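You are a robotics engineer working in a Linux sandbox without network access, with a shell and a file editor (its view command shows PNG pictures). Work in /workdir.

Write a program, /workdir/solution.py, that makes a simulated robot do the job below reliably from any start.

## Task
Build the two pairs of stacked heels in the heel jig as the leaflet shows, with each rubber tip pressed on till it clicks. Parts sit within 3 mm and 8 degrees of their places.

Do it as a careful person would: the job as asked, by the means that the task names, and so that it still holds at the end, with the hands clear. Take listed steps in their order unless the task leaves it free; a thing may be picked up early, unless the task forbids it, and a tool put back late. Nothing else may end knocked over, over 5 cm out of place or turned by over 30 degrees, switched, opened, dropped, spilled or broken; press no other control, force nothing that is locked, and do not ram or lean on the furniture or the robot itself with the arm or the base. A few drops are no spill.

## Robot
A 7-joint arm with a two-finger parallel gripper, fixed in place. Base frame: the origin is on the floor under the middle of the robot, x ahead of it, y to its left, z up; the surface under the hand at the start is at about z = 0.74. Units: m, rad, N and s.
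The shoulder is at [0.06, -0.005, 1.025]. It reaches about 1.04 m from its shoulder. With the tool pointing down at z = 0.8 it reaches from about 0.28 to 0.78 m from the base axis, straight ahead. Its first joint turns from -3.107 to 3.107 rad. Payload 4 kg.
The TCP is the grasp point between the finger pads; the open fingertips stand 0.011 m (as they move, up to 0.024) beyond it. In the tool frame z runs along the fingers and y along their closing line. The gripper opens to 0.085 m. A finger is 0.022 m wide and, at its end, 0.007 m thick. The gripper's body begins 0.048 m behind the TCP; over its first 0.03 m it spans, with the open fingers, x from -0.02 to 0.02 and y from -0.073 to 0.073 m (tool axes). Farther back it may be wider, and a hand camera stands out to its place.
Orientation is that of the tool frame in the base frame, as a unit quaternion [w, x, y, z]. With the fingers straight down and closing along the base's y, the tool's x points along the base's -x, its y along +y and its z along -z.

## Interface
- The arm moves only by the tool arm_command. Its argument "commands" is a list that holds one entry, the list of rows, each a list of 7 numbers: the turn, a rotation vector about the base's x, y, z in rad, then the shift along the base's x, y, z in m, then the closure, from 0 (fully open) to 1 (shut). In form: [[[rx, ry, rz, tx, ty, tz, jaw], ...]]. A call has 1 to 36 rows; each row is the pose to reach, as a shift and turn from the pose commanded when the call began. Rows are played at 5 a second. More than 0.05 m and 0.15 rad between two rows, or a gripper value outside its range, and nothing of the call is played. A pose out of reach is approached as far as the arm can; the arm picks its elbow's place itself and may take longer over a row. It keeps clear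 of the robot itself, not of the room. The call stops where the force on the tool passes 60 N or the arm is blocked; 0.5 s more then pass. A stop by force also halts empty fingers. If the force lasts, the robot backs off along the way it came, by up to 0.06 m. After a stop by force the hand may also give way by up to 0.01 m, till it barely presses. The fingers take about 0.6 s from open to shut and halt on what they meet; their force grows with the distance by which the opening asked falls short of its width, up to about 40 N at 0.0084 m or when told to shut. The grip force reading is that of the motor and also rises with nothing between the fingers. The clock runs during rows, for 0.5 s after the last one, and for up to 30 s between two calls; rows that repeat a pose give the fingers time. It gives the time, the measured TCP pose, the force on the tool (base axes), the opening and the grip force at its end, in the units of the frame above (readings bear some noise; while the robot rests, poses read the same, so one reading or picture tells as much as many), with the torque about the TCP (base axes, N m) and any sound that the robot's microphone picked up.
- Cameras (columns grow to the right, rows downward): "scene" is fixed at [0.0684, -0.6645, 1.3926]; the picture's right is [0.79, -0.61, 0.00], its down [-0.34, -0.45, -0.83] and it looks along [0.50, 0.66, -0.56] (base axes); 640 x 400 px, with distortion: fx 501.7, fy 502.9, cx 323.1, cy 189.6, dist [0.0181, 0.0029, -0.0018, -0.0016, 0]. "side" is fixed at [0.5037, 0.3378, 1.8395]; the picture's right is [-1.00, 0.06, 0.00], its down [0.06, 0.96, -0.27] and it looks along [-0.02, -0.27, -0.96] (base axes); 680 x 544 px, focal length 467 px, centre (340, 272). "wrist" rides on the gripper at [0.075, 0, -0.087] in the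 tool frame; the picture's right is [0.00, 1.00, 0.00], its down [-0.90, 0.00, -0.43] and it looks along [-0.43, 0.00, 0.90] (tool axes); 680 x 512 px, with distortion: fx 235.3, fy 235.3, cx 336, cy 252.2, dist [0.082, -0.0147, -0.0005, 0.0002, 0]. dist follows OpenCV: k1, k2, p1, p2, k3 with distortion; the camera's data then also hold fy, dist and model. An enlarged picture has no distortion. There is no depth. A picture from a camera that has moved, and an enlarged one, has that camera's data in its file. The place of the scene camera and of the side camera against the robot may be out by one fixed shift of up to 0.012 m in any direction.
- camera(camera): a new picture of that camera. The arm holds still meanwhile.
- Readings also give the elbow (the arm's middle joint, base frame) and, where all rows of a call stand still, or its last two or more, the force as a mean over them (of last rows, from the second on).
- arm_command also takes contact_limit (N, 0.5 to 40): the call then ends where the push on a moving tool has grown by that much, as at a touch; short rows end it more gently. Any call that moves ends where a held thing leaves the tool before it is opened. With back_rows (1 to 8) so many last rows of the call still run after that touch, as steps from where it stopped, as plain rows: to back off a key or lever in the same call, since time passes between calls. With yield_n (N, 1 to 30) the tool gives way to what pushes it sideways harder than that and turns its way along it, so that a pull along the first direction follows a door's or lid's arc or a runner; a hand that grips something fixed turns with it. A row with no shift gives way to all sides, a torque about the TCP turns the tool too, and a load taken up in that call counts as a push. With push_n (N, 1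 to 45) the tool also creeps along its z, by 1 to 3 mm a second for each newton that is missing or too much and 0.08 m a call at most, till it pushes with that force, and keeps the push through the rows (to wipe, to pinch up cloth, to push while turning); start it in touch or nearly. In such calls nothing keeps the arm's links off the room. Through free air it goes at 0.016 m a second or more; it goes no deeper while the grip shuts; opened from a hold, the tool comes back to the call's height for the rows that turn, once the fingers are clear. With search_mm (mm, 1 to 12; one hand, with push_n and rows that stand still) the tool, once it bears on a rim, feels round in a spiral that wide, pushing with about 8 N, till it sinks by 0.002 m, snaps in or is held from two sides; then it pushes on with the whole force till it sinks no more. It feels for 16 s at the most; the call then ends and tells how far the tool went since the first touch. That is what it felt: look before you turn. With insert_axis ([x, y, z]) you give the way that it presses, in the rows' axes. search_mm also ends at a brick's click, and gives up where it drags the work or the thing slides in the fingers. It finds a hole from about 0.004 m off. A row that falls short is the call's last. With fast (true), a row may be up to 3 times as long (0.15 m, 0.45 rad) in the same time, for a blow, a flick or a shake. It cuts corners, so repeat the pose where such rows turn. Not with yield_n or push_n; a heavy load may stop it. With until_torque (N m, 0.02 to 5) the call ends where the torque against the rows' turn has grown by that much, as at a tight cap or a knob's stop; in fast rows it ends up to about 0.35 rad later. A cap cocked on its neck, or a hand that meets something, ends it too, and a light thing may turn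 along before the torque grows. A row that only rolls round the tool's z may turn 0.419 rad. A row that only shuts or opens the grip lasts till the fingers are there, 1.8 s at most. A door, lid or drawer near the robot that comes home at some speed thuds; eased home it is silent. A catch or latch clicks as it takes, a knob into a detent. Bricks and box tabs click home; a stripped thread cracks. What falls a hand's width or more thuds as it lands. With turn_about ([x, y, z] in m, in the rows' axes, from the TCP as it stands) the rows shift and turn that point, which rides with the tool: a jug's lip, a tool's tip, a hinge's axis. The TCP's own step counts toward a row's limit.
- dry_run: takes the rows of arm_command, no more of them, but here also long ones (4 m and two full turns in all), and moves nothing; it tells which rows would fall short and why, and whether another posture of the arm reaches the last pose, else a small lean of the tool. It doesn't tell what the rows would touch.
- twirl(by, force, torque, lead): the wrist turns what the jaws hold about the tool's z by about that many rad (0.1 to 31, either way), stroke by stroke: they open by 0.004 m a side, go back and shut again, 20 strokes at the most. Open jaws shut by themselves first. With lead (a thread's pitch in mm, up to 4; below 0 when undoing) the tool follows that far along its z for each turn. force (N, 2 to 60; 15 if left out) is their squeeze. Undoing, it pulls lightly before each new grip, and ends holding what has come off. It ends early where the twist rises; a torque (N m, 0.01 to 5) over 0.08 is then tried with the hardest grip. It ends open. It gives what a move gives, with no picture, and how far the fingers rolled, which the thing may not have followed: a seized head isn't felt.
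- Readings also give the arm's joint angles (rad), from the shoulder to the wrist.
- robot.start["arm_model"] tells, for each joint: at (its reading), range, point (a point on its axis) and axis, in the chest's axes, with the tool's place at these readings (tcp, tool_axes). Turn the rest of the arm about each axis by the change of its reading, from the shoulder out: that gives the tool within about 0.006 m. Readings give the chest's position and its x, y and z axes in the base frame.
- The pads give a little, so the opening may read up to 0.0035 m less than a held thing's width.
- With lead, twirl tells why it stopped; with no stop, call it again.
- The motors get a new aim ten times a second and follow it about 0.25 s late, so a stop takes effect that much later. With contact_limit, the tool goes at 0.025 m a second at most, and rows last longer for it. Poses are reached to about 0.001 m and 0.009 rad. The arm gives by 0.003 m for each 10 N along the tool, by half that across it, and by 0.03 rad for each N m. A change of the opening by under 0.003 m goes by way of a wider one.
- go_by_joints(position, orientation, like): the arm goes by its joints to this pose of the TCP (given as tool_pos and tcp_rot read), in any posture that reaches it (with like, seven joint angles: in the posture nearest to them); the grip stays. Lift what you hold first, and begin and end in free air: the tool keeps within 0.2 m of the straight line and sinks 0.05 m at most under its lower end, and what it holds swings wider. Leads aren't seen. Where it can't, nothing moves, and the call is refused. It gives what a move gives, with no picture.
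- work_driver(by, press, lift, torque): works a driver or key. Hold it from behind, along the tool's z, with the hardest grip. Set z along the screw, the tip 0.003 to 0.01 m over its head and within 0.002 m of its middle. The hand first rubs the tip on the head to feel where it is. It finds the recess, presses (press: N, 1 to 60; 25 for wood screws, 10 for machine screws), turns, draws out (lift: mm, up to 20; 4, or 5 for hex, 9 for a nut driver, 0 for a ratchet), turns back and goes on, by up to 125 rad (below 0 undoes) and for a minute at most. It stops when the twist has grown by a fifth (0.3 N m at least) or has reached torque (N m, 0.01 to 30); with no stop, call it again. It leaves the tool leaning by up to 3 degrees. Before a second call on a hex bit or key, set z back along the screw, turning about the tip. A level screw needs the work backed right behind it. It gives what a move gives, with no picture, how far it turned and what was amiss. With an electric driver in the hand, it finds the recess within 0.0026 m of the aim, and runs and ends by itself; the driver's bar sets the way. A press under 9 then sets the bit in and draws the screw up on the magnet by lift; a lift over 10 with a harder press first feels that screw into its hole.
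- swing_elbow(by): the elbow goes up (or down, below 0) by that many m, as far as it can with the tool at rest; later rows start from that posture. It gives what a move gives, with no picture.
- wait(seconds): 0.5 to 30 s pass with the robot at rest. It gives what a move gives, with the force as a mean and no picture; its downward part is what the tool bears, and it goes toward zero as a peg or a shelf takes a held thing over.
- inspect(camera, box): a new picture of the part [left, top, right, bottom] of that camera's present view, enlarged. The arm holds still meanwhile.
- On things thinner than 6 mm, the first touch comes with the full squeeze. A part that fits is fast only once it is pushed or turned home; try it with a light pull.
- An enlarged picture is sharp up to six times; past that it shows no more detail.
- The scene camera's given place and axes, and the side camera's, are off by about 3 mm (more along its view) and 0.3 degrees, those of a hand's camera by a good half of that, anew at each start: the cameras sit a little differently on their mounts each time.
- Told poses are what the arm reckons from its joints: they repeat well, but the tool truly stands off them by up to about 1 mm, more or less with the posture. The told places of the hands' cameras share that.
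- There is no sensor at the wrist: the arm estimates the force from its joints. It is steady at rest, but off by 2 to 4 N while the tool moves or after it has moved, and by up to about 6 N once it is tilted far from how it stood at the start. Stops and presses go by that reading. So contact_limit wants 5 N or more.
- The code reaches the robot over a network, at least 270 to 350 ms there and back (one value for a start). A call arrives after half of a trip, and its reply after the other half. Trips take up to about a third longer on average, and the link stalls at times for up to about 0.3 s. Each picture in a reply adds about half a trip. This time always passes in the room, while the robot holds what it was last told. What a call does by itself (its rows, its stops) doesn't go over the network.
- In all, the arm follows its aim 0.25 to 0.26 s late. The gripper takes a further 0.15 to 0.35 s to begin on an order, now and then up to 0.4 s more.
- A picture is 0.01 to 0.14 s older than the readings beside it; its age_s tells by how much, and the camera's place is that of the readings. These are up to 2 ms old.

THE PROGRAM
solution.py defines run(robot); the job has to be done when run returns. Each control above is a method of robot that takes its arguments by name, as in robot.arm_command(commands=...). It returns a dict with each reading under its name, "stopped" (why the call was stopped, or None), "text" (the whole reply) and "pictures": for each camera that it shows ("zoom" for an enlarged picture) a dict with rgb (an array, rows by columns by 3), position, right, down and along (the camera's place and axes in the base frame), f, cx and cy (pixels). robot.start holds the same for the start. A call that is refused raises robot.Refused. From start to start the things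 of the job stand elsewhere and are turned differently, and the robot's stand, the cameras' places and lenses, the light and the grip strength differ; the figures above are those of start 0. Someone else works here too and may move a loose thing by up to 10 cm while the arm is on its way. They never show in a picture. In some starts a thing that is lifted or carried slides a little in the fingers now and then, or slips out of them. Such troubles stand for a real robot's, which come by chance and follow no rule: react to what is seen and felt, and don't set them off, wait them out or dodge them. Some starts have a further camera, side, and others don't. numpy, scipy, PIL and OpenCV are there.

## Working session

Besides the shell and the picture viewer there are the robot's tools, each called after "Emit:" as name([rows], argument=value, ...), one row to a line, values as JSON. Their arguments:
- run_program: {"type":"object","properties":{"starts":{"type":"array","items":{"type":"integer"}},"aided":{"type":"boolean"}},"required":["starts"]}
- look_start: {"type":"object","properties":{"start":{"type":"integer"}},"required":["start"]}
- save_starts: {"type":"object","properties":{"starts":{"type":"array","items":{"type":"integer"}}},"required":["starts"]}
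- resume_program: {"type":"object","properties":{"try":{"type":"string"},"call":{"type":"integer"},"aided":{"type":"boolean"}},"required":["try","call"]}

Start 0 reads:
clock: 0.0
tool_pos: [0.4388, -0.1379, 1.0804]
tcp_rot: [0.0, 0.0, 1.0, 0.0]
force: [0.0, 0.0, 0.0]
wrist_torque: [0.0, 0.0, 0.0]
grip_width: 0.0852
grip_force: 0.0
joint angles: [-0.031, 0.223, 0.415, 1.506, -0.089, 1.429, -2.691]
elbow: [0.1551, -0.0089, 1.435]
chest position: [0.0001, 0.0002, 1.0247]
chest axes: [[1.0, 0.0004, 0.0], [-0.0004, 1.0, 0.0], [0.0, 0.0, 1.0]]
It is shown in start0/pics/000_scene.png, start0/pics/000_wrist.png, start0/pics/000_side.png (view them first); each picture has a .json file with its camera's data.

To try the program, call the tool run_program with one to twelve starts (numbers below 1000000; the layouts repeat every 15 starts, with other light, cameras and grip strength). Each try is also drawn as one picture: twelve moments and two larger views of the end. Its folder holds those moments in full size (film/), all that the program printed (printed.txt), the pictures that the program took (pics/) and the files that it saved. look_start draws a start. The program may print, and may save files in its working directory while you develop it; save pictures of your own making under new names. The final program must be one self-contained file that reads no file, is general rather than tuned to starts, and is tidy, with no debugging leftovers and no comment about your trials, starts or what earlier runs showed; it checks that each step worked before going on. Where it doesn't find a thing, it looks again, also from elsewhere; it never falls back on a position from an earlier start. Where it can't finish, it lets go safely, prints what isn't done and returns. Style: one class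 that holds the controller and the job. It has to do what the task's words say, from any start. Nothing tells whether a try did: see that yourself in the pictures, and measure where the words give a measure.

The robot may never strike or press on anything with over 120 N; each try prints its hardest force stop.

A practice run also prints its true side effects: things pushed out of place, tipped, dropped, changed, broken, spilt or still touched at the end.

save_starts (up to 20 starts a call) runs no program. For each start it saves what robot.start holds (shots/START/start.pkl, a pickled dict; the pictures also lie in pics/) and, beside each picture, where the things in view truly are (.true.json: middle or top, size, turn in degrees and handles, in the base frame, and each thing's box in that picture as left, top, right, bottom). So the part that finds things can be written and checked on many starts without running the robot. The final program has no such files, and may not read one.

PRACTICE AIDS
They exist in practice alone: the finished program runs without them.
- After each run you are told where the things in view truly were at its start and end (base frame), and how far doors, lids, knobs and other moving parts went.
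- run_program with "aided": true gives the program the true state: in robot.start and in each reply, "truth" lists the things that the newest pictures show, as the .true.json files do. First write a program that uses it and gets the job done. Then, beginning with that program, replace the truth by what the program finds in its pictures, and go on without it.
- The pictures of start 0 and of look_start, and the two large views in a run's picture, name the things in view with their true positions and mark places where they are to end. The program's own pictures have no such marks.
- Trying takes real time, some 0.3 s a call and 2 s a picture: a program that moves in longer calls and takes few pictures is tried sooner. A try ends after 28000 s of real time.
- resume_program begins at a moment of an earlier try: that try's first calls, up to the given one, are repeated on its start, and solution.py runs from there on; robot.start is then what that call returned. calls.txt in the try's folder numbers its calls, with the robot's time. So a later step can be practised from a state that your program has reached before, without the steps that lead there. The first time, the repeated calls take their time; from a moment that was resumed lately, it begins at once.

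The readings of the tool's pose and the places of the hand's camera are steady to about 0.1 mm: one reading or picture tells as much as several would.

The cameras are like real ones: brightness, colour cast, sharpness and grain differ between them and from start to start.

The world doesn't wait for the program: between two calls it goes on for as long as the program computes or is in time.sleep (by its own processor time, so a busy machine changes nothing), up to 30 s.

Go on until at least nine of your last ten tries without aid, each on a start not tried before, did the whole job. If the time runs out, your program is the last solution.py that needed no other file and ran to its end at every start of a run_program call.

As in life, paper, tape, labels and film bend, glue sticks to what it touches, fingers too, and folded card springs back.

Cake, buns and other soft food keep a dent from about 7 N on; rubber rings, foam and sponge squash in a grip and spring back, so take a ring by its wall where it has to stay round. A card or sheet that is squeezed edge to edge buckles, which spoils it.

```bash
cd /workdir; ls -laR . | head -50; for f in start0/pics/*.json; do echo $f; cat $f; echo; done
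```

```text
.:
total 16
drwxr-xr-x  4 agent agent 4096 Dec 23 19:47 .
drwxr-xr-x 22 root  root  4096 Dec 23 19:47 ..
drwxr-xr-x  2 agent agent 4096 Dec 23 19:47 pics
drwxr-xr-x  3 agent agent 4096 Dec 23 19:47 start0

./pics:
total 8
drwxr-xr-x 2 agent agent 4096 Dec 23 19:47 .
drwxr-xr-x 4 agent agent 4096 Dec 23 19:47 ..

./start0:
total 12
drwxr-xr-x 3 agent agent 4096 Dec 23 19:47 .
drwxr-xr-x 4 agent agent 4096 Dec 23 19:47 ..
drwxr-xr-x 2 agent agent 4096 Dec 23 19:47 pics

./start0/pics:
total 1332
drwxr-xr-x 2 agent agent   4096 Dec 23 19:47 .
drwxr-xr-x 3 agent agent   4096 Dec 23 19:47 ..
-rw-r--r-- 1 agent agent    277 Jan  1  1970 000_scene.json
-rw-r--r-- 1 agent agent 334516 Jan  1  1970 000_scene.png
-rw-r--r-- 1 agent agent    195 Jan  1  1970 000_side.json
-rw-r--r-- 1 agent agent 509035 Jan  1  1970 000_side.png
-rw-r--r-- 1 agent agent    275 Jan  1  1970 000_wrist.json
-rw-r--r-- 1 agent agent 491963 Jan  1  1970 000_wrist.png
start0/pics/000_scene.json
{"position": [0.0684, -0.6645, 1.3926], "right": [0.7928, -0.6095, 0.0], "down": [-0.3434, -0.4467, -0.8262], "along": [0.5036, 0.655, -0.5634], "f": 501.7, "cx": 323.1, "cy": 189.6, "fy": 502.9, "dist": [0.0181, 0.0029, -0.0018, -0.0016, 0], "model": "radial", "age_s": 0.084}
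start0/pics/000_side.json
{"position": [0.5037, 0.3378, 1.8395], "right": [-0.998, 0.063, 0.0], "down": [0.0607, 0.9604, -0.272], "along": [-0.0171, -0.2714, -0.9623], "f": 466.6, "cx": 340.0, "cy": 272.0, "age_s": 0.063}
start0/pics/000_wrist.json
{"position": [0.3636, -0.1383, 1.1679], "right": [0.0005, 1.0, -0.0002], "down": [0.9031, -0.0004, 0.4296], "along": [0.4296, -0.0005, -0.9031], "f": 235.3, "cx": 336.0, "cy": 252.2, "fy": 235.3, "dist": [0.082, -0.0147, -0.0005, 0.0002, 0], "model": "radial", "age_s": 0.05}
```

View /workdir/start0/pics/000_scene.png

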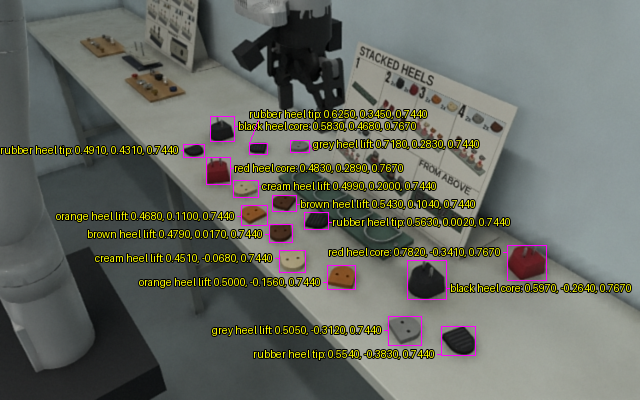

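View /workdir/start0/pics/000_wrist.png

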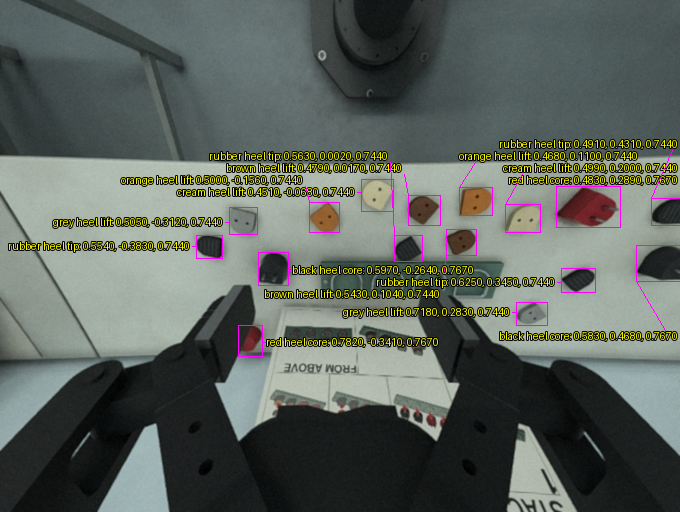

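View /workdir/start0/pics/000_side.png

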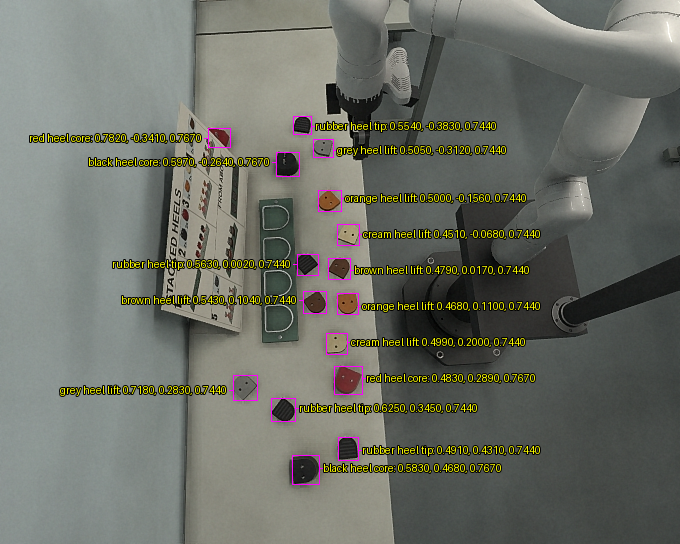

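Emit:
save_starts(starts=[0,1,2,3,4,5,6,7,8,9,10,11,12,13,14])

```text
shots/0: start.pkl, pics/000_scene.true.json, pics/000_wrist.true.json, pics/000_side.true.json
shots/1: start.pkl, pics/000_scene.true.json, pics/000_wrist.true.json, pics/000_side.true.json
shots/2: start.pkl, pics/000_scene.true.json, pics/000_wrist.true.json, pics/000_side.true.json
shots/3: start.pkl, pics/000_scene.true.json, pics/000_wrist.true.json, pics/000_side.true.json
shots/4: start.pkl, pics/000_scene.true.json, pics/000_wrist.true.json, pics/000_side.true.json
shots/5: start.pkl, pics/000_scene.true.json, pics/000_wrist.true.json, pics/000_side.true.json
shots/6: start.pkl, pics/000_scene.true.json, pics/000_wrist.true.json, pics/000_side.true.json
shots/7: start.pkl, pics/000_scene.true.json, pics/000_wrist.true.json, pics/000_side.true.json
shots/8: start.pkl, pics/000_scene.true.json, pics/000_wrist.true.json, pics/000_side.true.json
shots/9: start.pkl, pics/000_scene.true.json, pics/000_wrist.true.json, pics/000_side.true.json
shots/10: start.pkl, pics/000_scene.true.json, pics/000_wrist.true.json, pics/000_side.true.json
shots/11: start.pkl, pics/000_scene.true.json, pics/000_wrist.true.json, pics/000_side.true.json
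shots/12: start.pkl, pics/000_scene.true.json, pics/000_wrist.true.json, pics/000_side.true.json
shots/13: start.pkl, pics/000_scene.true.json, pics/000_wrist.true.json, pics/000_side.true.json
shots/14: start.pkl, pics/000_scene.true.json, pics/000_wrist.true.json, pics/000_side.true.json
```

```bash
cd /workdir; ls -R shots | head -40; cat shots/0/pics/*scene.true.json; nproc; free -g; python3 -c "import cv2, scipy, numpy, sys; print(cv2.__version__, scipy.__version__, numpy.__version__, sys.version)"; pip list 2>/dev/null
```

```text
shots:
0
1
10
11
12
13
14
2
3
4
5
6
7
8
9

shots/0:
pics
start.pkl

shots/0/pics:
000_scene.json
000_scene.png
000_scene.true.json
000_side.json
000_side.png
000_side.true.json
000_wrist.json
000_wrist.png
000_wrist.true.json

shots/1:
pics
start.pkl

shots/1/pics:
000_scene.json
000_scene.png
000_scene.true.json
{"time_s": 0.0, "things": [{"name": "red heel core", "centre": [0.483, 0.289, 0.767], "size": [0.054, 0.056, 0.055], "yaw": 153.0, "tilt": 0, "foot_top_z": [0.74, 0.795], "box": [206, 157, 230, 184]}, {"name": "cream heel lift", "centre": [0.499, 0.2, 0.744], "size": [0.047, 0.049, 0.009], "yaw": -90.0, "tilt": 0, "foot_top_z": [0.74, 0.749], "box": [233, 180, 258, 197]}, {"name": "brown heel lift", "centre": [0.479, 0.017, 0.744], "size": [0.045, 0.047, 0.009], "yaw": -33.0, "tilt": 0, "foot_top_z": [0.74, 0.749], "box": [269, 224, 292, 242]}, {"name": "red heel core", "centre": [0.782, -0.341, 0.767], "size": [0.054, 0.056, 0.055], "yaw": 163.0, "tilt": 0, "foot_top_z": [0.74, 0.795], "box": [507, 245, 546, 280]}, {"name": "cream heel lift", "centre": [0.451, -0.068, 0.744], "size": [0.047, 0.049, 0.009], "yaw": -25.0, "tilt": 0, "foot_top_z": [0.74, 0.749], "box": [279, 250, 305, 272]}, {"name": "brown heel lift", "centre":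 [0.543, 0.104, 0.744], "size": [0.045, 0.047, 0.009], "yaw": -150.0, "tilt": 0, "foot_top_z": [0.74, 0.749], "box": [272, 195, 296, 211]}, {"name": "black heel core", "centre": [0.597, -0.264, 0.767], "size": [0.054, 0.056, 0.055], "yaw": -99.0, "tilt": 0, "foot_top_z": [0.74, 0.795], "box": [407, 260, 446, 299]}, {"name": "orange heel lift", "centre": [0.468, 0.11, 0.744], "size": [0.047, 0.049, 0.009], "yaw": -175.0, "tilt": 0, "foot_top_z": [0.74, 0.749], "box": [241, 205, 267, 225]}, {"name": "grey heel lift", "centre": [0.505, -0.312, 0.744], "size": [0.045, 0.047, 0.009], "yaw": 74.0, "tilt": 0, "foot_top_z": [0.74, 0.749], "box": [388, 316, 421, 345]}, {"name": "black heel core", "centre": [0.583, 0.468, 0.767], "size": [0.054, 0.056, 0.055], "yaw": -87.0, "tilt": 0, "foot_top_z": [0.74, 0.795], "box": [210, 116, 234, 141]}, {"name": "orange heel lift", "centre": [0.5, -0.156, 0.744], "size": [0.047, 0.049, 0.009], "yaw": 127.0, "tilt": 0, "foot_top_z": [0.74, 0.749], "box": [327, 265, 355, 289]}, {"name": "grey heel lift", "centre": [0.718, 0.283, 0.744], "size": [0.045, 0.047, 0.009], "yaw": 43.0, "tilt": 0, "foot_top_z": [0.74, 0.749], "box": [290, 140, 309, 152]}, {"name": "rubber heel tip", "centre": [0.625, 0.345, 0.744], "size": [0.043, 0.045, 0.009], "yaw": -130.0, "tilt": 0, "foot_top_z": [0.74, 0.749], "box": [249, 143, 267, 154]}, {"name": "rubber heel tip", "centre": [0.554, -0.383, 0.744], "size": [0.043, 0.045, 0.009], "yaw": -14.0, "tilt": 0, "foot_top_z": [0.74, 0.749], "box": [441, 326, 475, 355]}, {"name": "rubber heel tip", "centre": [0.491, 0.431, 0.744], "size": [0.043, 0.045, 0.009], "yaw": 2.0, "tilt": 0, "foot_top_z": [0.74, 0.749], "box": [183, 144, 204, 157]}, {"name": "rubber heel tip", "centre": [0.563, 0.002, 0.744], "size": [0.043, 0.045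, 0.009], "yaw": 35.0, "tilt": 0, "foot_top_z": [0.74, 0.749], "box": [304, 212, 328, 229]}]}2
               total        used        free      shared  buff/cache   available
Mem:               3           0           3           0           0           3
Swap:              0           0           0
4.12.0 1.16.1 2.3.5 3.13.15 (main, Aug  5 2026, 12:25:43) [GCC 15.3.0]
```

```bash
cd /workdir; python3 -c "
import pickle, json, numpy as np
for s in range(15):
    d=pickle.load(open(f'shots/{s}/start.pkl','rb'))
    if s==0:
        for k,v in d.items():
            if k!='pictures': print(k, v)
        for k,v in d['pictures'].items(): print(k, {a:(b.shape if a=='rgb' else b) for a,b in v.items()})
    print(s, list(d['pictures']), d['tool_pos'], d['tcp_rot'], d['chest position'] if 'chest position' in d else '', d['pictures']['scene']['position'], d['pictures']['wrist']['f'], d['pictures']['wrist']['rgb'].shape)
"
python3 -c "
import cv2, numpy as np
for cam in ['scene','side','wrist']:
    ims=[cv2.imread(f'/workdir/shots/{s}/pics/000_{cam}.png') for s in range(15)]
    print([None if i is None else i.shape for i in ims])
    h,w=ims[0].shape[:2]
    ims=[np.zeros((h,w,3),np.uint8) if i is None else cv2.resize(i,(w,h)) for i in ims]
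    ims.append(ims[0]*0)
    for k in range(2):
        sub=ims[k*9:(k+1)*9]
        while len(sub)<9: sub.append(ims[0]*0)
        cv2.imwrite(f'/tmp/m_{cam}{k}.png', np.vstack([np.hstack(sub[r*3:r*3+3]) for r in range(3)]))
"
```

```text
stopped None
text clock: 0.0
tool_pos: [0.4388, -0.1379, 1.0804]
tcp_rot: [0.0, 0.0, 1.0, 0.0]
force: [0.0, 0.0, 0.0]
wrist_torque: [0.0, 0.0, 0.0]
grip_width: 0.0852
grip_force: 0.0
joint angles: [-0.031, 0.223, 0.415, 1.506, -0.089, 1.429, -2.691]
elbow: [0.1551, -0.0089, 1.435]
chest position: [0.0001, 0.0002, 1.0247]
chest axes: [[1.0, 0.0004, 0.0], [-0.0004, 1.0, 0.0], [0.0, 0.0, 1.0]]
clock 0.0
tool_pos [0.4388, -0.1379, 1.0804]
tcp_rot [0.0, 0.0, 1.0, 0.0]
force [0.0, 0.0, 0.0]
wrist_torque [0.0, 0.0, 0.0]
grip_width 0.0852
grip_force 0.0
joint angles [-0.031, 0.223, 0.415, 1.506, -0.089, 1.429, -2.691]
elbow [0.1551, -0.0089, 1.435]
chest position [0.0001, 0.0002, 1.0247]
chest axes [[1.0, 0.0004, 0.0], [-0.0004, 1.0, 0.0], [0.0, 0.0, 1.0]]
arm_model {'at': [-0.03124, 0.22305, 0.41469, 1.50692, -0.08971, 1.4303, -2.69182], 'range': [[-3.05433, 3.05433], [-2.19911, 2.19911], [-3.05433, 3.05433], [0.03491, 2.53073], [-3.05433, 3.05433], [-2.04204, 2.04204], [-3.05433, 3.05433]], 'point': [[0.06, 0.0, -0.1284], [0.0598, -0.0054, 0.0], [0.1062, -0.0132, 0.2052], [0.1554, -0.0089, 0.4098], [0.3439, -0.0928, 0.3801], [0.4385, -0.1383, 0.3653], [0.4386, -0.1382, 0.1978]], 'axis': [[0.0, 0.0, 1.0], [0.0313, 0.9995, 0.0], [-0.2212, 0.0069, -0.9752], [0.4214, 0.9025, -0.0892], [-0.8918, 0.4303, 0.1398], [0.4345, 0.9007, -0.0004], [-0.0001, 0.0005, 1.0]], 'slides': [False, False, False, False, False, False, False], 'tcp': [0.4386, -0.1383, 0.0557], 'tool_axes': [[-1.0, -0.0003, -0.0001], [-0.0003, 1.0, -0.0005], [0.0001, -0.0005, -1.0]]}
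scene {'position': array([ 0.0684, -0.6645,  1.3926]), 'right': array([ 0.7928, -0.6095,  0.    ]), 'down': array([-0.3434, -0.4467, -0.8262]), 'along': array([ 0.5036,  0.655 , -0.5634]), 'f': 501.7, 'cx': 323.1, 'cy': 189.6, 'fy': 502.9, 'dist': array([ 0.0181,  0.0029, -0.0018, -0.0016,  0.    ]), 'model': 'radial', 'age_s': 0.084, 'rgb': (400, 640, 3)}
wrist {'position': array([ 0.3636, -0.1383,  1.1679]), 'right': array([ 5.e-04,  1.e+00, -2.e-04]), 'down': array([ 9.031e-01, -4.000e-04,  4.296e-01]), 'along': array([ 4.296e-01, -5.000e-04, -9.031e-01]), 'f': 235.3, 'cx': 336.0, 'cy': 252.2, 'fy': 235.3, 'dist': array([ 0.082 , -0.0147, -0.0005,  0.0002,  0.    ]), 'model': 'radial', 'age_s': 0.05, 'rgb': (512, 680, 3)}
side {'position': array([0.5037, 0.3378, 1.8395]), 'right': array([-0.998,  0.063,  0.   ]), 'down': array([ 0.0607,  0.9604, -0.272 ]), 'along': array([-0.0171, -0.2714, -0.9623]), 'f': 466.6, 'cx': 340.0, 'cy': 272.0, 'age_s': 0.063, 'rgb': (544, 680, 3)}
0 ['scene', 'wrist', 'side'] [0.4388, -0.1379, 1.0804] [0.0, 0.0, 1.0, 0.0] [0.0001, 0.0002, 1.0247] [ 0.0684 -0.6645  1.3926] 235.3 (512, 680, 3)
1 ['scene', 'wrist', 'side'] [0.3713, 0.271, 1.0802] [0.0, 0.0, 1.0, 0.0] [0.0002, -0.0, 1.0247] [ 0.0538 -0.5352  1.5087] 235.3 (512, 680, 3)
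2 ['scene', 'wrist', 'side'] [0.4409, -0.2374, 1.0796] [0.001, 0.002, 1.0, 0.001] [0.0, -0.0, 1.0249] [0.1997 0.6249 1.497 ] 235.3 (512, 680, 3)
3 ['scene', 'wrist', 'side'] [0.4573, 0.0886, 1.0524] [0.0, 0.0, 1.0, 0.0] [-0.0002, -0.0001, 1.0247] [-0.0634  0.5931  1.5653] 235.3 (512, 680, 3)
4 ['scene', 'wrist', 'side'] [0.3942, 0.2371, 1.0765] [0.0, 0.0, 1.0, 0.0] [-0.0001, 0.0001, 1.0248] [-0.0775 -0.6117  1.944 ] 235.3 (512, 680, 3)
5 ['scene', 'wrist', 'side'] [0.5196, -0.1601, 1.0296] [0.001, -0.001, 1.0, 0.0] [0.0002, -0.0001, 1.0248] [ 0.0518 -0.6834  1.5533] 235.3 (512, 680, 3)
6 ['scene', 'wrist', 'side'] [0.3076, -0.3417, 1.0429] [0.0, 0.0, 1.0, 0.0] [-0.0, -0.0, 1.0249] [0.0763 0.9949 1.6157] 235.3 (512, 680, 3)
7 ['scene', 'wrist', 'side'] [0.4581, -0.0473, 1.0626] [0.001, 0.001, 1.0, 0.001] [0.0001, -0.0, 1.0251] [-0.2003  1.3381  1.8638] 235.3 (512, 680, 3)
8 ['scene', 'wrist', 'side'] [0.442, -0.1261, 1.0755] [0.0, 0.0, 1.0, 0.0] [0.0, -0.0001, 1.0248] [0.047  0.6086 1.3975] 235.3 (512, 680, 3)
9 ['scene', 'wrist', 'side'] [0.4247, -0.1748, 1.0884] [0.0, 0.0, 1.0, 0.0] [-0.0, 0.0001, 1.0248] [-0.0393  0.6068  1.5056] 235.3 (512, 680, 3)
10 ['scene', 'wrist', 'side'] [0.2831, 0.362, 0.9802] [0.0, -0.001, 1.0, 0.0] [-0.0001, -0.0001, 1.0248] [ 0.2518 -0.5515  1.6594] 235.3 (512, 680, 3)
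11 ['scene', 'wrist', 'side'] [0.5108, -0.1865, 1.0211] [0.001, -0.001, 1.0, 0.0] [-0.0, 0.0001, 1.025] [ 0.1043 -0.5676  1.5538] 235.3 (512, 680, 3)
12 ['scene', 'wrist', 'side'] [0.4173, 0.1924, 1.0832] [-0.001, 0.0, 1.0, 0.001] [0.0001, -0.0, 1.0248] [ 0.1651 -0.4603  1.6658] 235.3 (512, 680, 3)
13 ['scene', 'wrist', 'side'] [0.4531, 0.0774, 1.0533] [0.0, -0.001, 1.0, 0.0] [0.0001, -0.0, 1.0247] [0.0469 0.4778 1.5998] 235.3 (512, 680, 3)
14 ['scene', 'wrist', 'side'] [0.5326, -0.0938, 1.0081] [0.0, 0.0, 1.0, 0.0] [0.0001, -0.0, 1.0248] [0.2035 0.6136 1.5809] 235.3 (512, 680, 3)
[(400, 640, 3), (400, 640, 3), (400, 640, 3), (400, 640, 3), (400, 640, 3), (400, 640, 3), (400, 640, 3), (400, 640, 3), (400, 640, 3), (400, 640, 3), (400, 640, 3), (400, 640, 3), (400, 640, 3), (400, 640, 3), (400, 640, 3)]
[(544, 680, 3), (544, 680, 3), (544, 680, 3), (544, 680, 3), (544, 680, 3), (544, 680, 3), (544, 680, 3), (544, 680, 3), (544, 680, 3), (544, 680, 3), (544, 680, 3), (544, 680, 3), (544, 680, 3), (544, 680, 3), (544, 680, 3)]
[(512, 680, 3), (512, 680, 3), (512, 680, 3), (512, 680, 3), (512, 680, 3), (512, 680, 3), (512, 680, 3), (512, 680, 3), (512, 680, 3), (512, 680, 3), (512, 680, 3), (512, 680, 3), (512, 680, 3), (512, 680, 3), (512, 680, 3)]
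```

View /tmp/m_scene0.png

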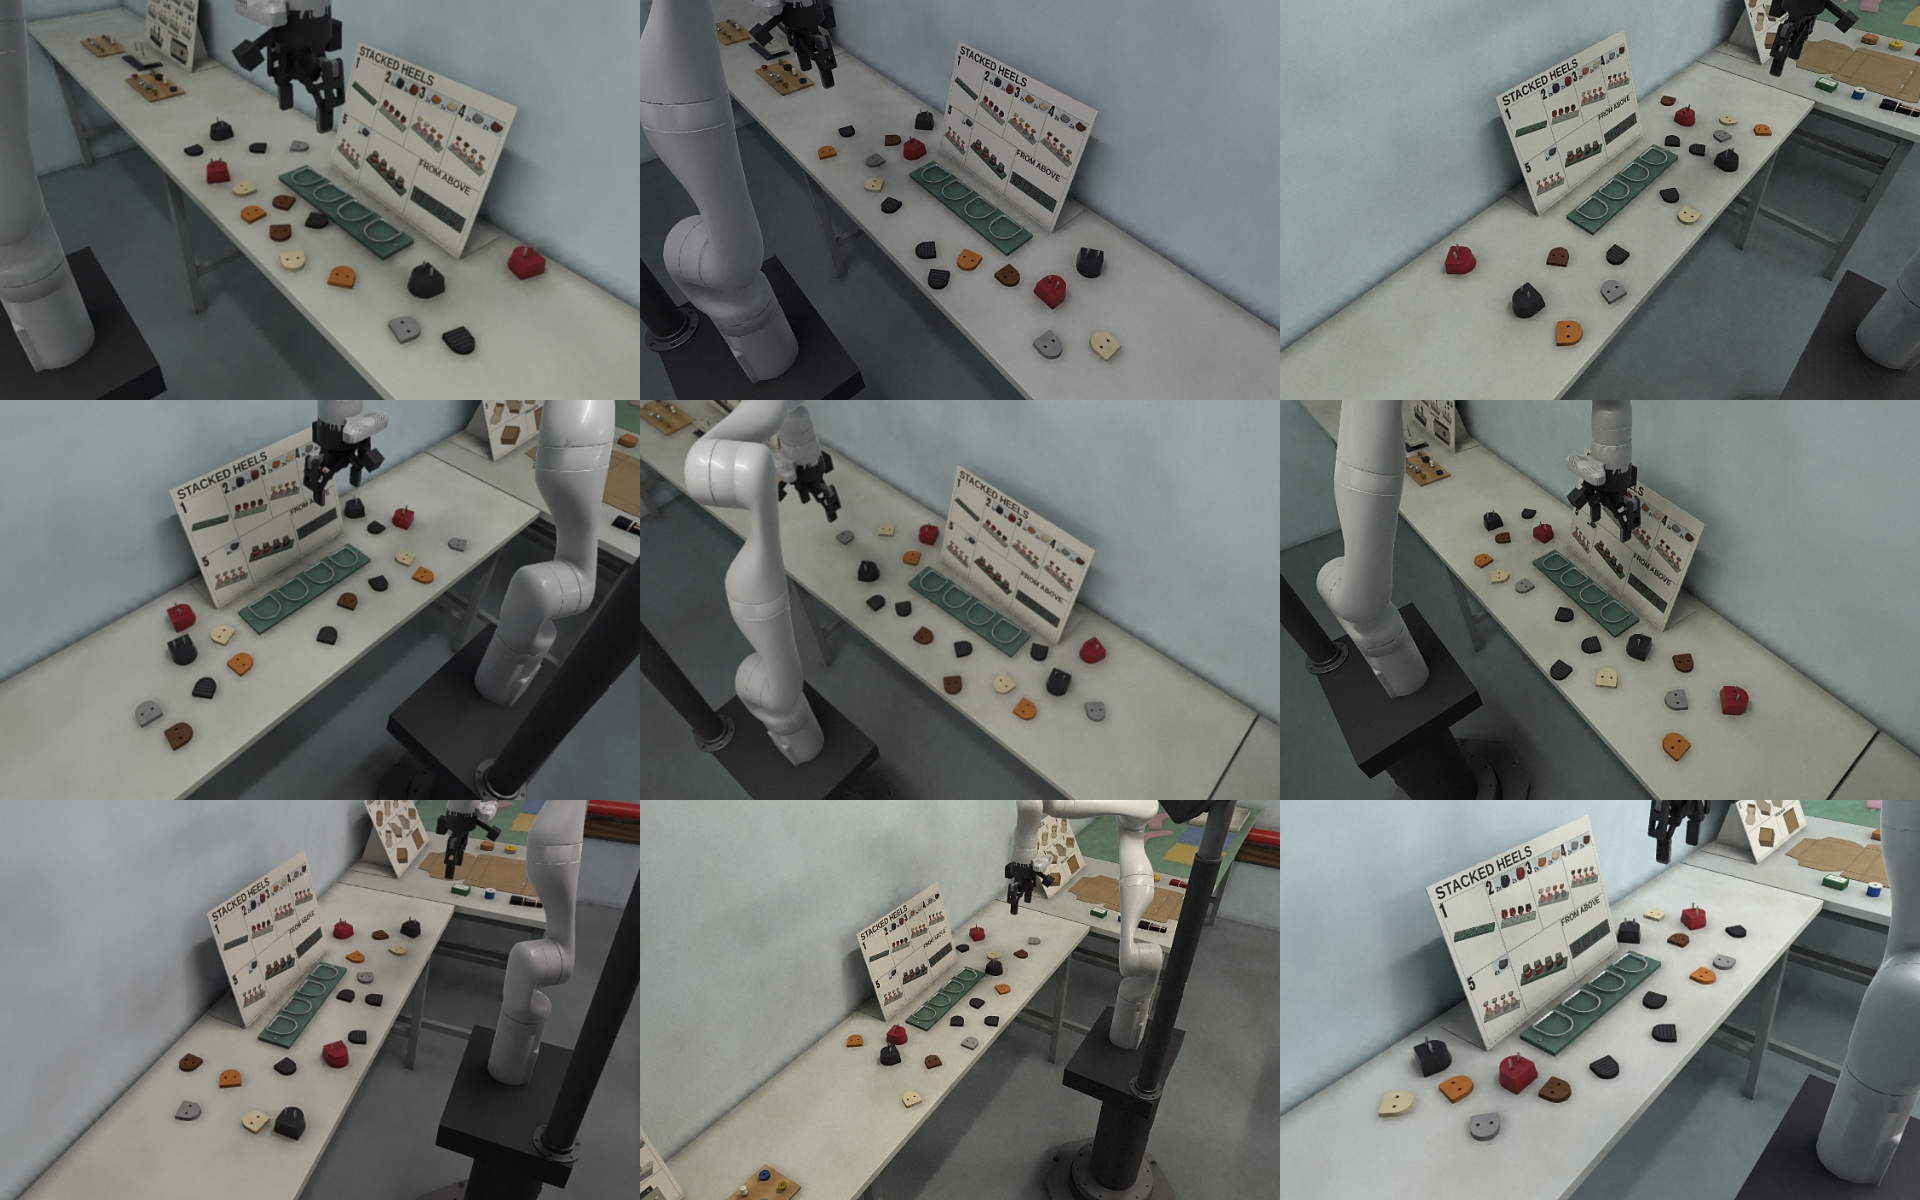

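View /tmp/m_scene1.png

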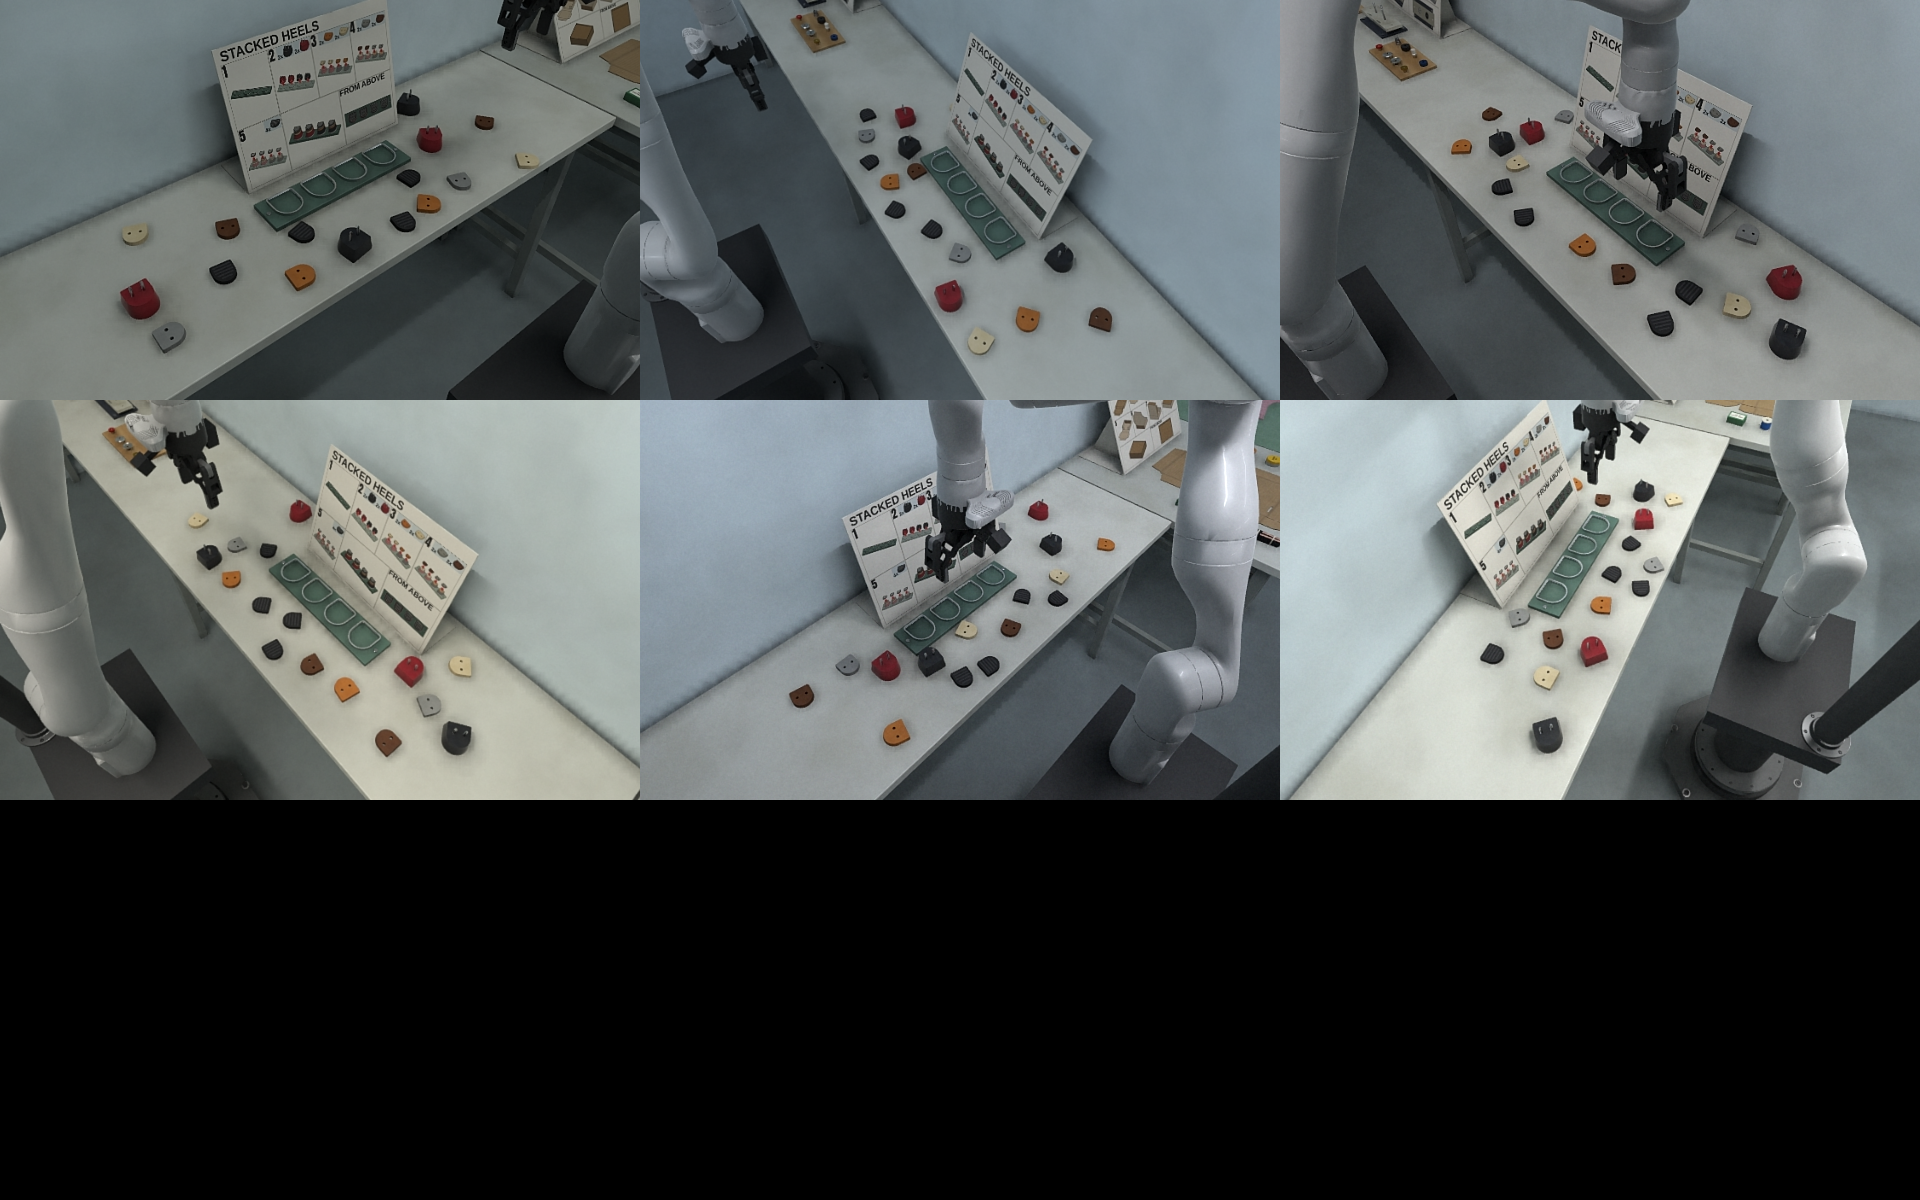

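View /tmp/m_side0.png

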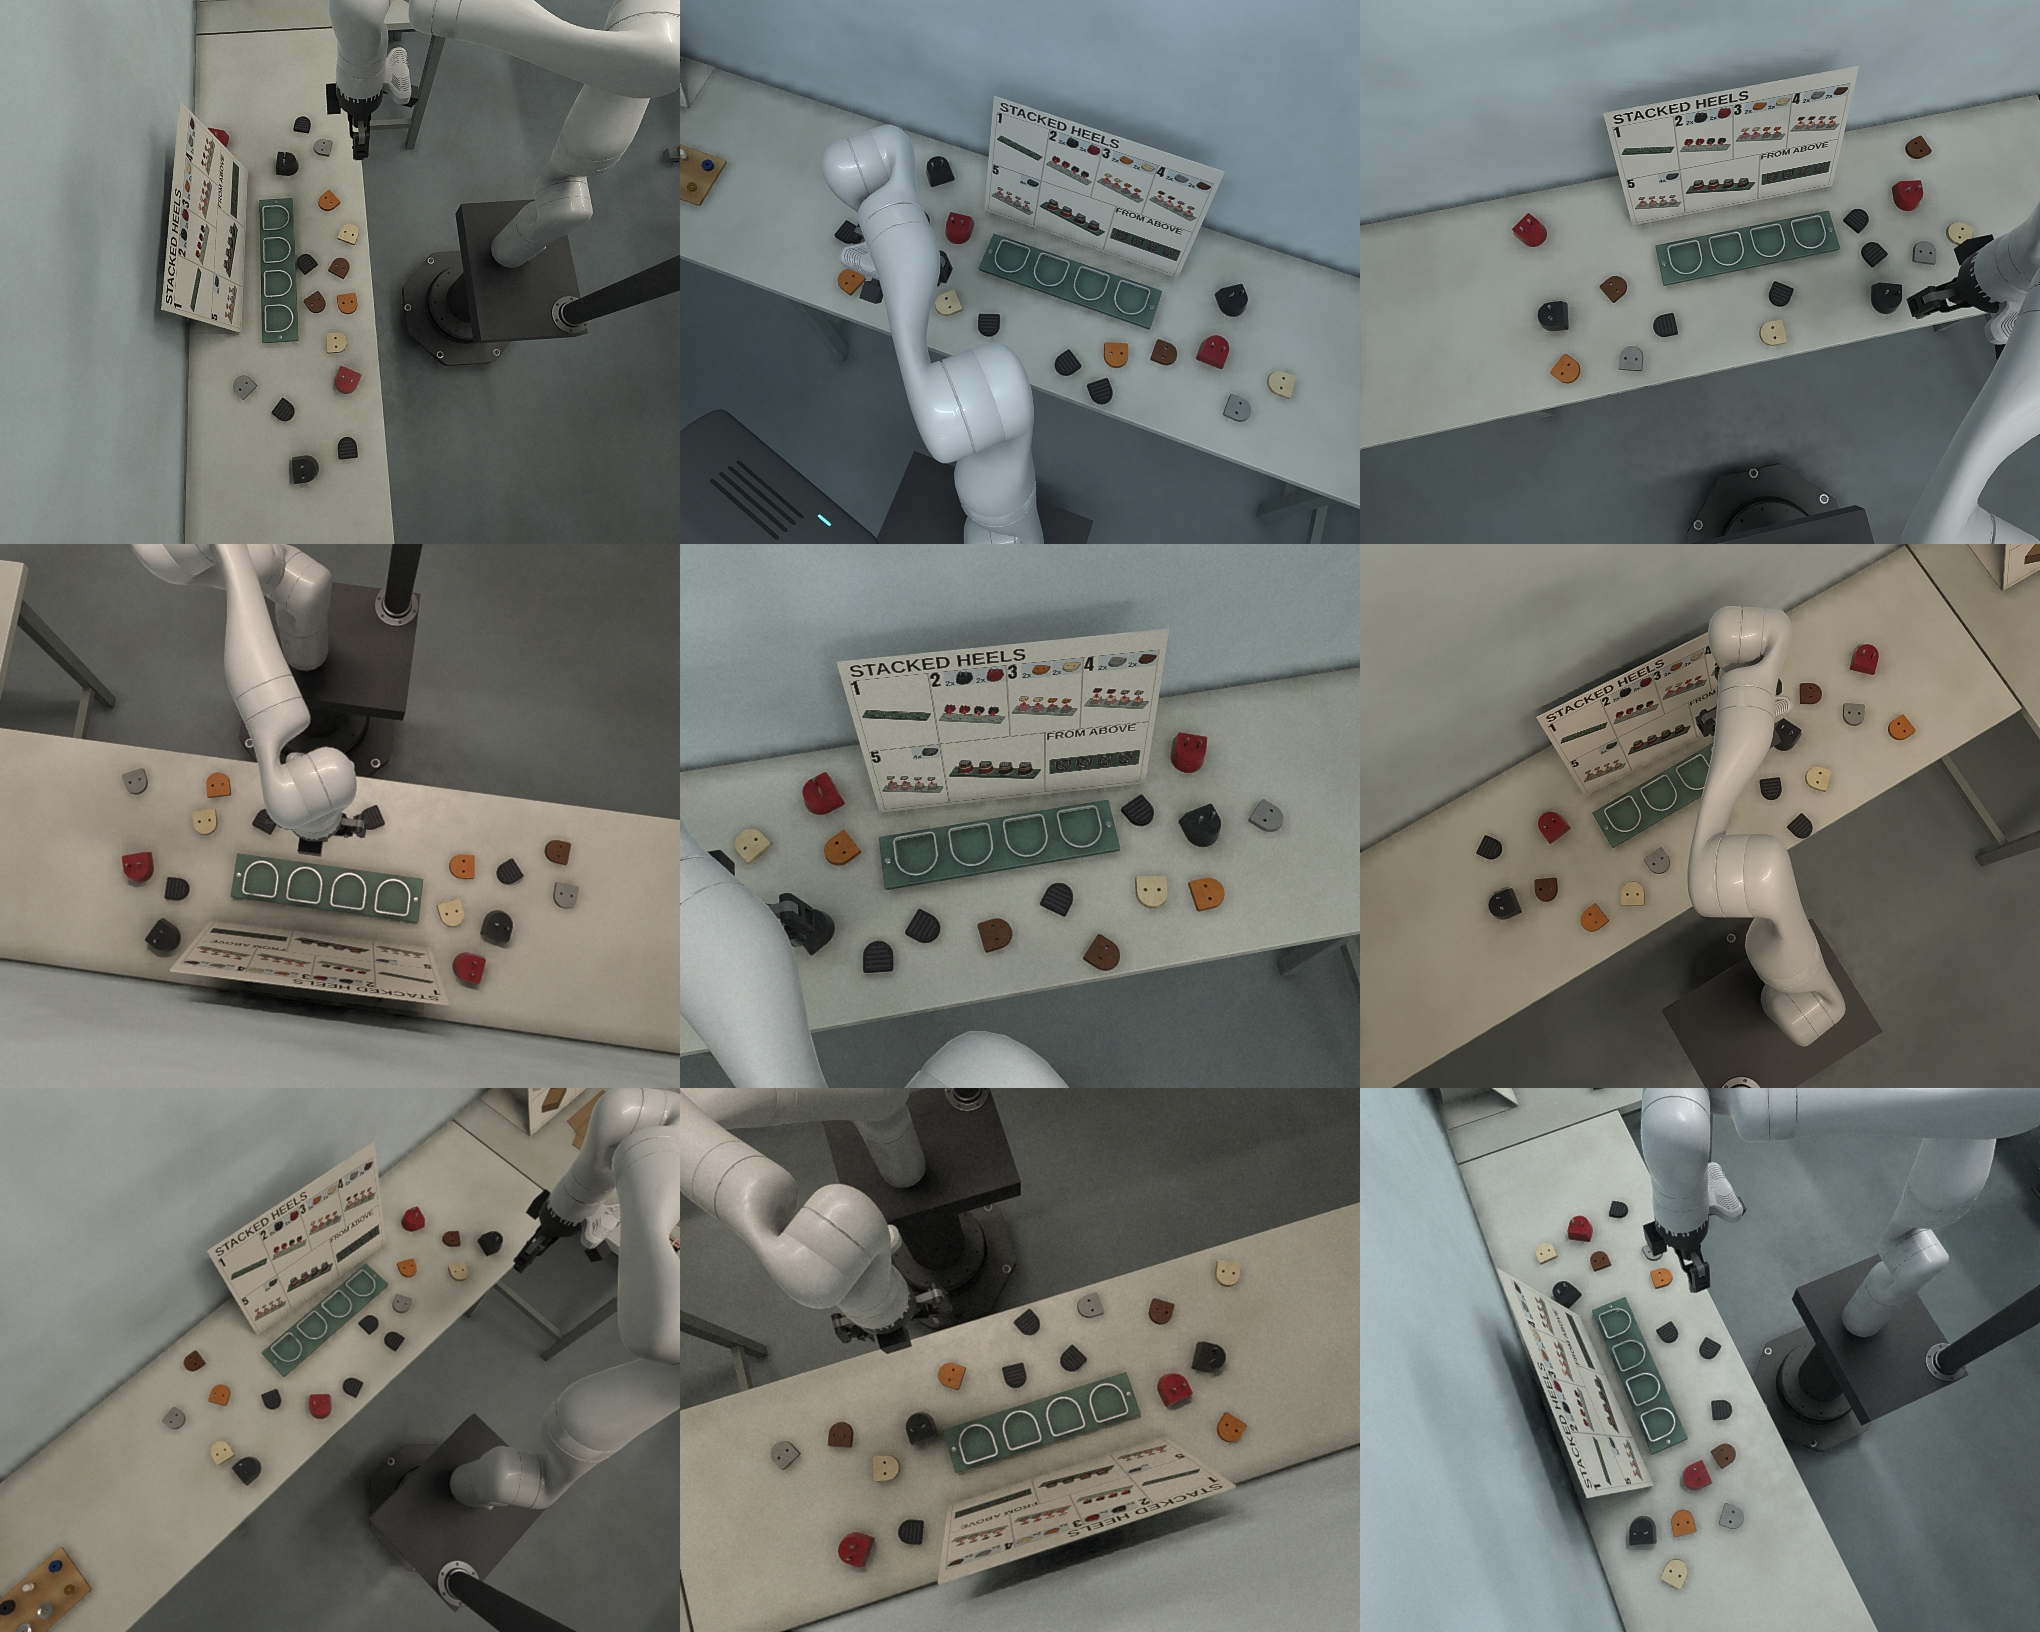

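```bash
cd /workdir; cat > solution.py <<'EOF'
import numpy as np, pickle
def run(robot):
    print(robot.start.keys())
    print(robot.start.get('truth'))
    r = robot.inspect(camera="scene", box=[335,35,525,265])
    print(r['text'])
    print({k:{a:(b.shape if a=='rgb' else b) for a,b in v.items()} for k,v in r['pictures'].items()})
    r = robot.inspect(camera="scene", box=[340,40,440,140])
    r = robot.inspect(camera="scene", box=[420,70,520,190])
    r = robot.inspect(camera="scene", box=[335,120,435,220])
    r = robot.inspect(camera="scene", box=[275,160,420,265])
    r = robot.inspect(camera="scene", box=[380,240,480,360])
    r = robot.inspect(camera="side", box=[240,190,370,350])
    r = robot.inspect(camera="wrist", box=[300,170,420,260])
    print({k:{a:(b.shape if a=='rgb' else b) for a,b in v.items()} for k,v in r['pictures'].items()})
    r = robot.arm_command(commands=[[[0,0,0,0,0.02,0,0]]])
    print(r)
EOF
```

```text
(no output)
```

Emit:
run_program(starts=[0], aided=true)

```text
start 0: the program ran to its end; ended at 5 s after 9 calls; force stops 0; side effects: none; picture: runs/002_start0/film.png
truly, at the start (base frame, m): red heel core middle [0.483, 0.289, 0.767], turned 153.0 degrees; cream heel lift middle [0.499, 0.2, 0.744], turned -90.0 degrees; brown heel lift middle [0.479, 0.017, 0.744], turned -33.0 degrees; red heel core middle [0.782, -0.341, 0.767], turned 163.0 degrees; cream heel lift middle [0.451, -0.068, 0.744], turned -25.0 degrees; brown heel lift middle [0.543, 0.104, 0.744], turned -150.0 degrees; black heel core middle [0.597, -0.264, 0.767], turned -99.0 degrees; orange heel lift middle [0.468, 0.11, 0.744], turned -175.0 degrees; grey heel lift middle [0.505, -0.312, 0.744], turned 74.0 degrees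; black heel core middle [0.583, 0.468, 0.767], turned -87.0 degrees; orange heel lift middle [0.5, -0.156, 0.744], turned 127.0 degrees; grey heel lift middle [0.718, 0.283, 0.744], turned 43.0 degrees; rubber heel tip middle [0.625, 0.345, 0.744], turned -130.0 degrees; rubber heel tip middle [0.554, -0.383, 0.744], turned -14.0 degrees; rubber heel tip middle [0.491, 0.431, 0.744], turned 2.0 degrees; rubber heel tip middle [0.563, 0.002, 0.744], turned 35.0 degrees
truly, at the end (base frame, m): red heel core middle [0.483, 0.289, 0.767], turned 153.0 degrees; cream heel lift middle [0.499, 0.2, 0.744], turned -90.0 degrees; brown heel lift middle [0.479, 0.017, 0.744], turned -33.0 degrees; red heel core middle [0.782, -0.341, 0.767], turned 163.0 degrees; cream heel lift middle [0.451, -0.068, 0.744], turned -25.0 degrees; brown heel lift middle [0.543, 0.104, 0.744], turned -150.0 degrees; black heel core middle [0.597, -0.264, 0.767], turned -99.0 degrees; orange heel lift middle [0.468, 0.11, 0.744], turned -175.0 degrees; grey heel lift middle [0.505, -0.312, 0.744], turned 74.0 degrees; black heel core middle [0.583, 0.468, 0.767], turned -87.0 degrees; orange heel lift middle [0.5, -0.156, 0.744], turned 127.0 degrees; grey heel lift middle [0.718, 0.283, 0.744], turned 43.0 degrees; rubber heel tip middle [0.625, 0.345, 0.744], turned -130.0 degrees; rubber heel tip middle [0.554, -0.383, 0.744], turned -14.0 degrees; rubber heel tip middle [0.491, 0.431, 0.744], turned 2.0 degrees; rubber heel tip middle [0.563, 0.002, 0.744], turned 35.0 degrees
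.349, -5.934], 'chest position': [0.0001, 0.0002, 1.0247], 'chest axes': [[1.0, 0.0, 0.0], [0.0, 1.0, 0.0], [0.0, 0.0, 1.0]], 'truth': [{'name': 'red heel core', 'centre': [0.483, 0.289, 0.767], 'size': [0.054, 0.056, 0.055], 'yaw': 153.0, 'tilt': 0, 'foot_top_z': [0.74, 0.795]}, {'name': 'cream heel lift', 'centre': [0.499, 0.2, 0.744], 'size': [0.047, 0.049, 0.009], 'yaw': -90.0, 'tilt': 0, 'foot_top_z': [0.74, 0.749]}, {'name': 'brown heel lift', 'centre': [0.479, 0.017, 0.744], 'size': [0.045, 0.047, 0.009], 'yaw': -33.0, 'tilt': 0, 'foot_top_z': [0.74, 0.749]}, {'name': 'red heel core', 'centre': [0.782, -0.341, 0.767], 'size': [0.054, 0.056, 0.055], 'yaw': 163.0, 'tilt': 0, 'foot_top_z': [0.74, 0.795]}, {'name': 'cream heel lift', 'centre': [0.451, -0.068, 0.744], 'size': [0.047, 0.049, 0.009], 'yaw': -25.0, 'tilt': 0, 'foot_top_z': [0.74, 0.749]}, {'name': 'brown heel lift', 'centre': [0.543, 0.104, 0.744], 'size': [0.045, 0.047, 0.009], 'yaw': -150.0, 'tilt': 0, 'foot_top_z': [0.74, 0.749]}, {'name': 'black heel core', 'centre': [0.597, -0.264, 0.767], 'size': [0.054, 0.056, 0.055], 'yaw': -99.0, 'tilt': 0, 'foot_top_z': [0.74, 0.795]}, {'name': 'orange heel lift', 'centre': [0.468, 0.11, 0.744], 'size': [0.047, 0.049, 0.009], 'yaw': -175.0, 'tilt': 0, 'foot_top_z': [0.74, 0.749]}, {'name': 'grey heel lift', 'centre': [0.505, -0.312, 0.744], 'size': [0.045, 0.047, 0.009], 'yaw': 74.0, 'tilt': 0, 'foot_top_z': [0.74, 0.749]}, {'name': 'black heel core', 'centre': [0.583, 0.468, 0.767], 'size': [0.054, 0.056, 0.055], 'yaw': -87.0, 'tilt': 0, 'foot_top_z': [0.74, 0.795]}, {'name': 'orange heel lift', 'centre': [0.5, -0.156, 0.744], 'size': [0.047, 0.049, 0.009], 'yaw': 127.0, 'tilt': 0, 'foot_top_z': [0.74, 0.749]}, {'name': 'grey heel lift', 'centre': [0.718, 0.283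, 0.744], 'size': [0.045, 0.047, 0.009], 'yaw': 43.0, 'tilt': 0, 'foot_top_z': [0.74, 0.749]}, {'name': 'rubber heel tip', 'centre': [0.625, 0.345, 0.744], 'size': [0.043, 0.045, 0.009], 'yaw': -130.0, 'tilt': 0, 'foot_top_z': [0.74, 0.749]}, {'name': 'rubber heel tip', 'centre': [0.554, -0.383, 0.744], 'size': [0.043, 0.045, 0.009], 'yaw': -14.0, 'tilt': 0, 'foot_top_z': [0.74, 0.749]}, {'name': 'rubber heel tip', 'centre': [0.491, 0.431, 0.744], 'size': [0.043, 0.045, 0.009], 'yaw': 2.0, 'tilt': 0, 'foot_top_z': [0.74, 0.749]}, {'name': 'rubber heel tip', 'centre': [0.563, 0.002, 0.744], 'size': [0.043, 0.045, 0.009], 'yaw': 35.0, 'tilt': 0, 'foot_top_z': [0.74, 0.749]}], 'pictures': {}}
```

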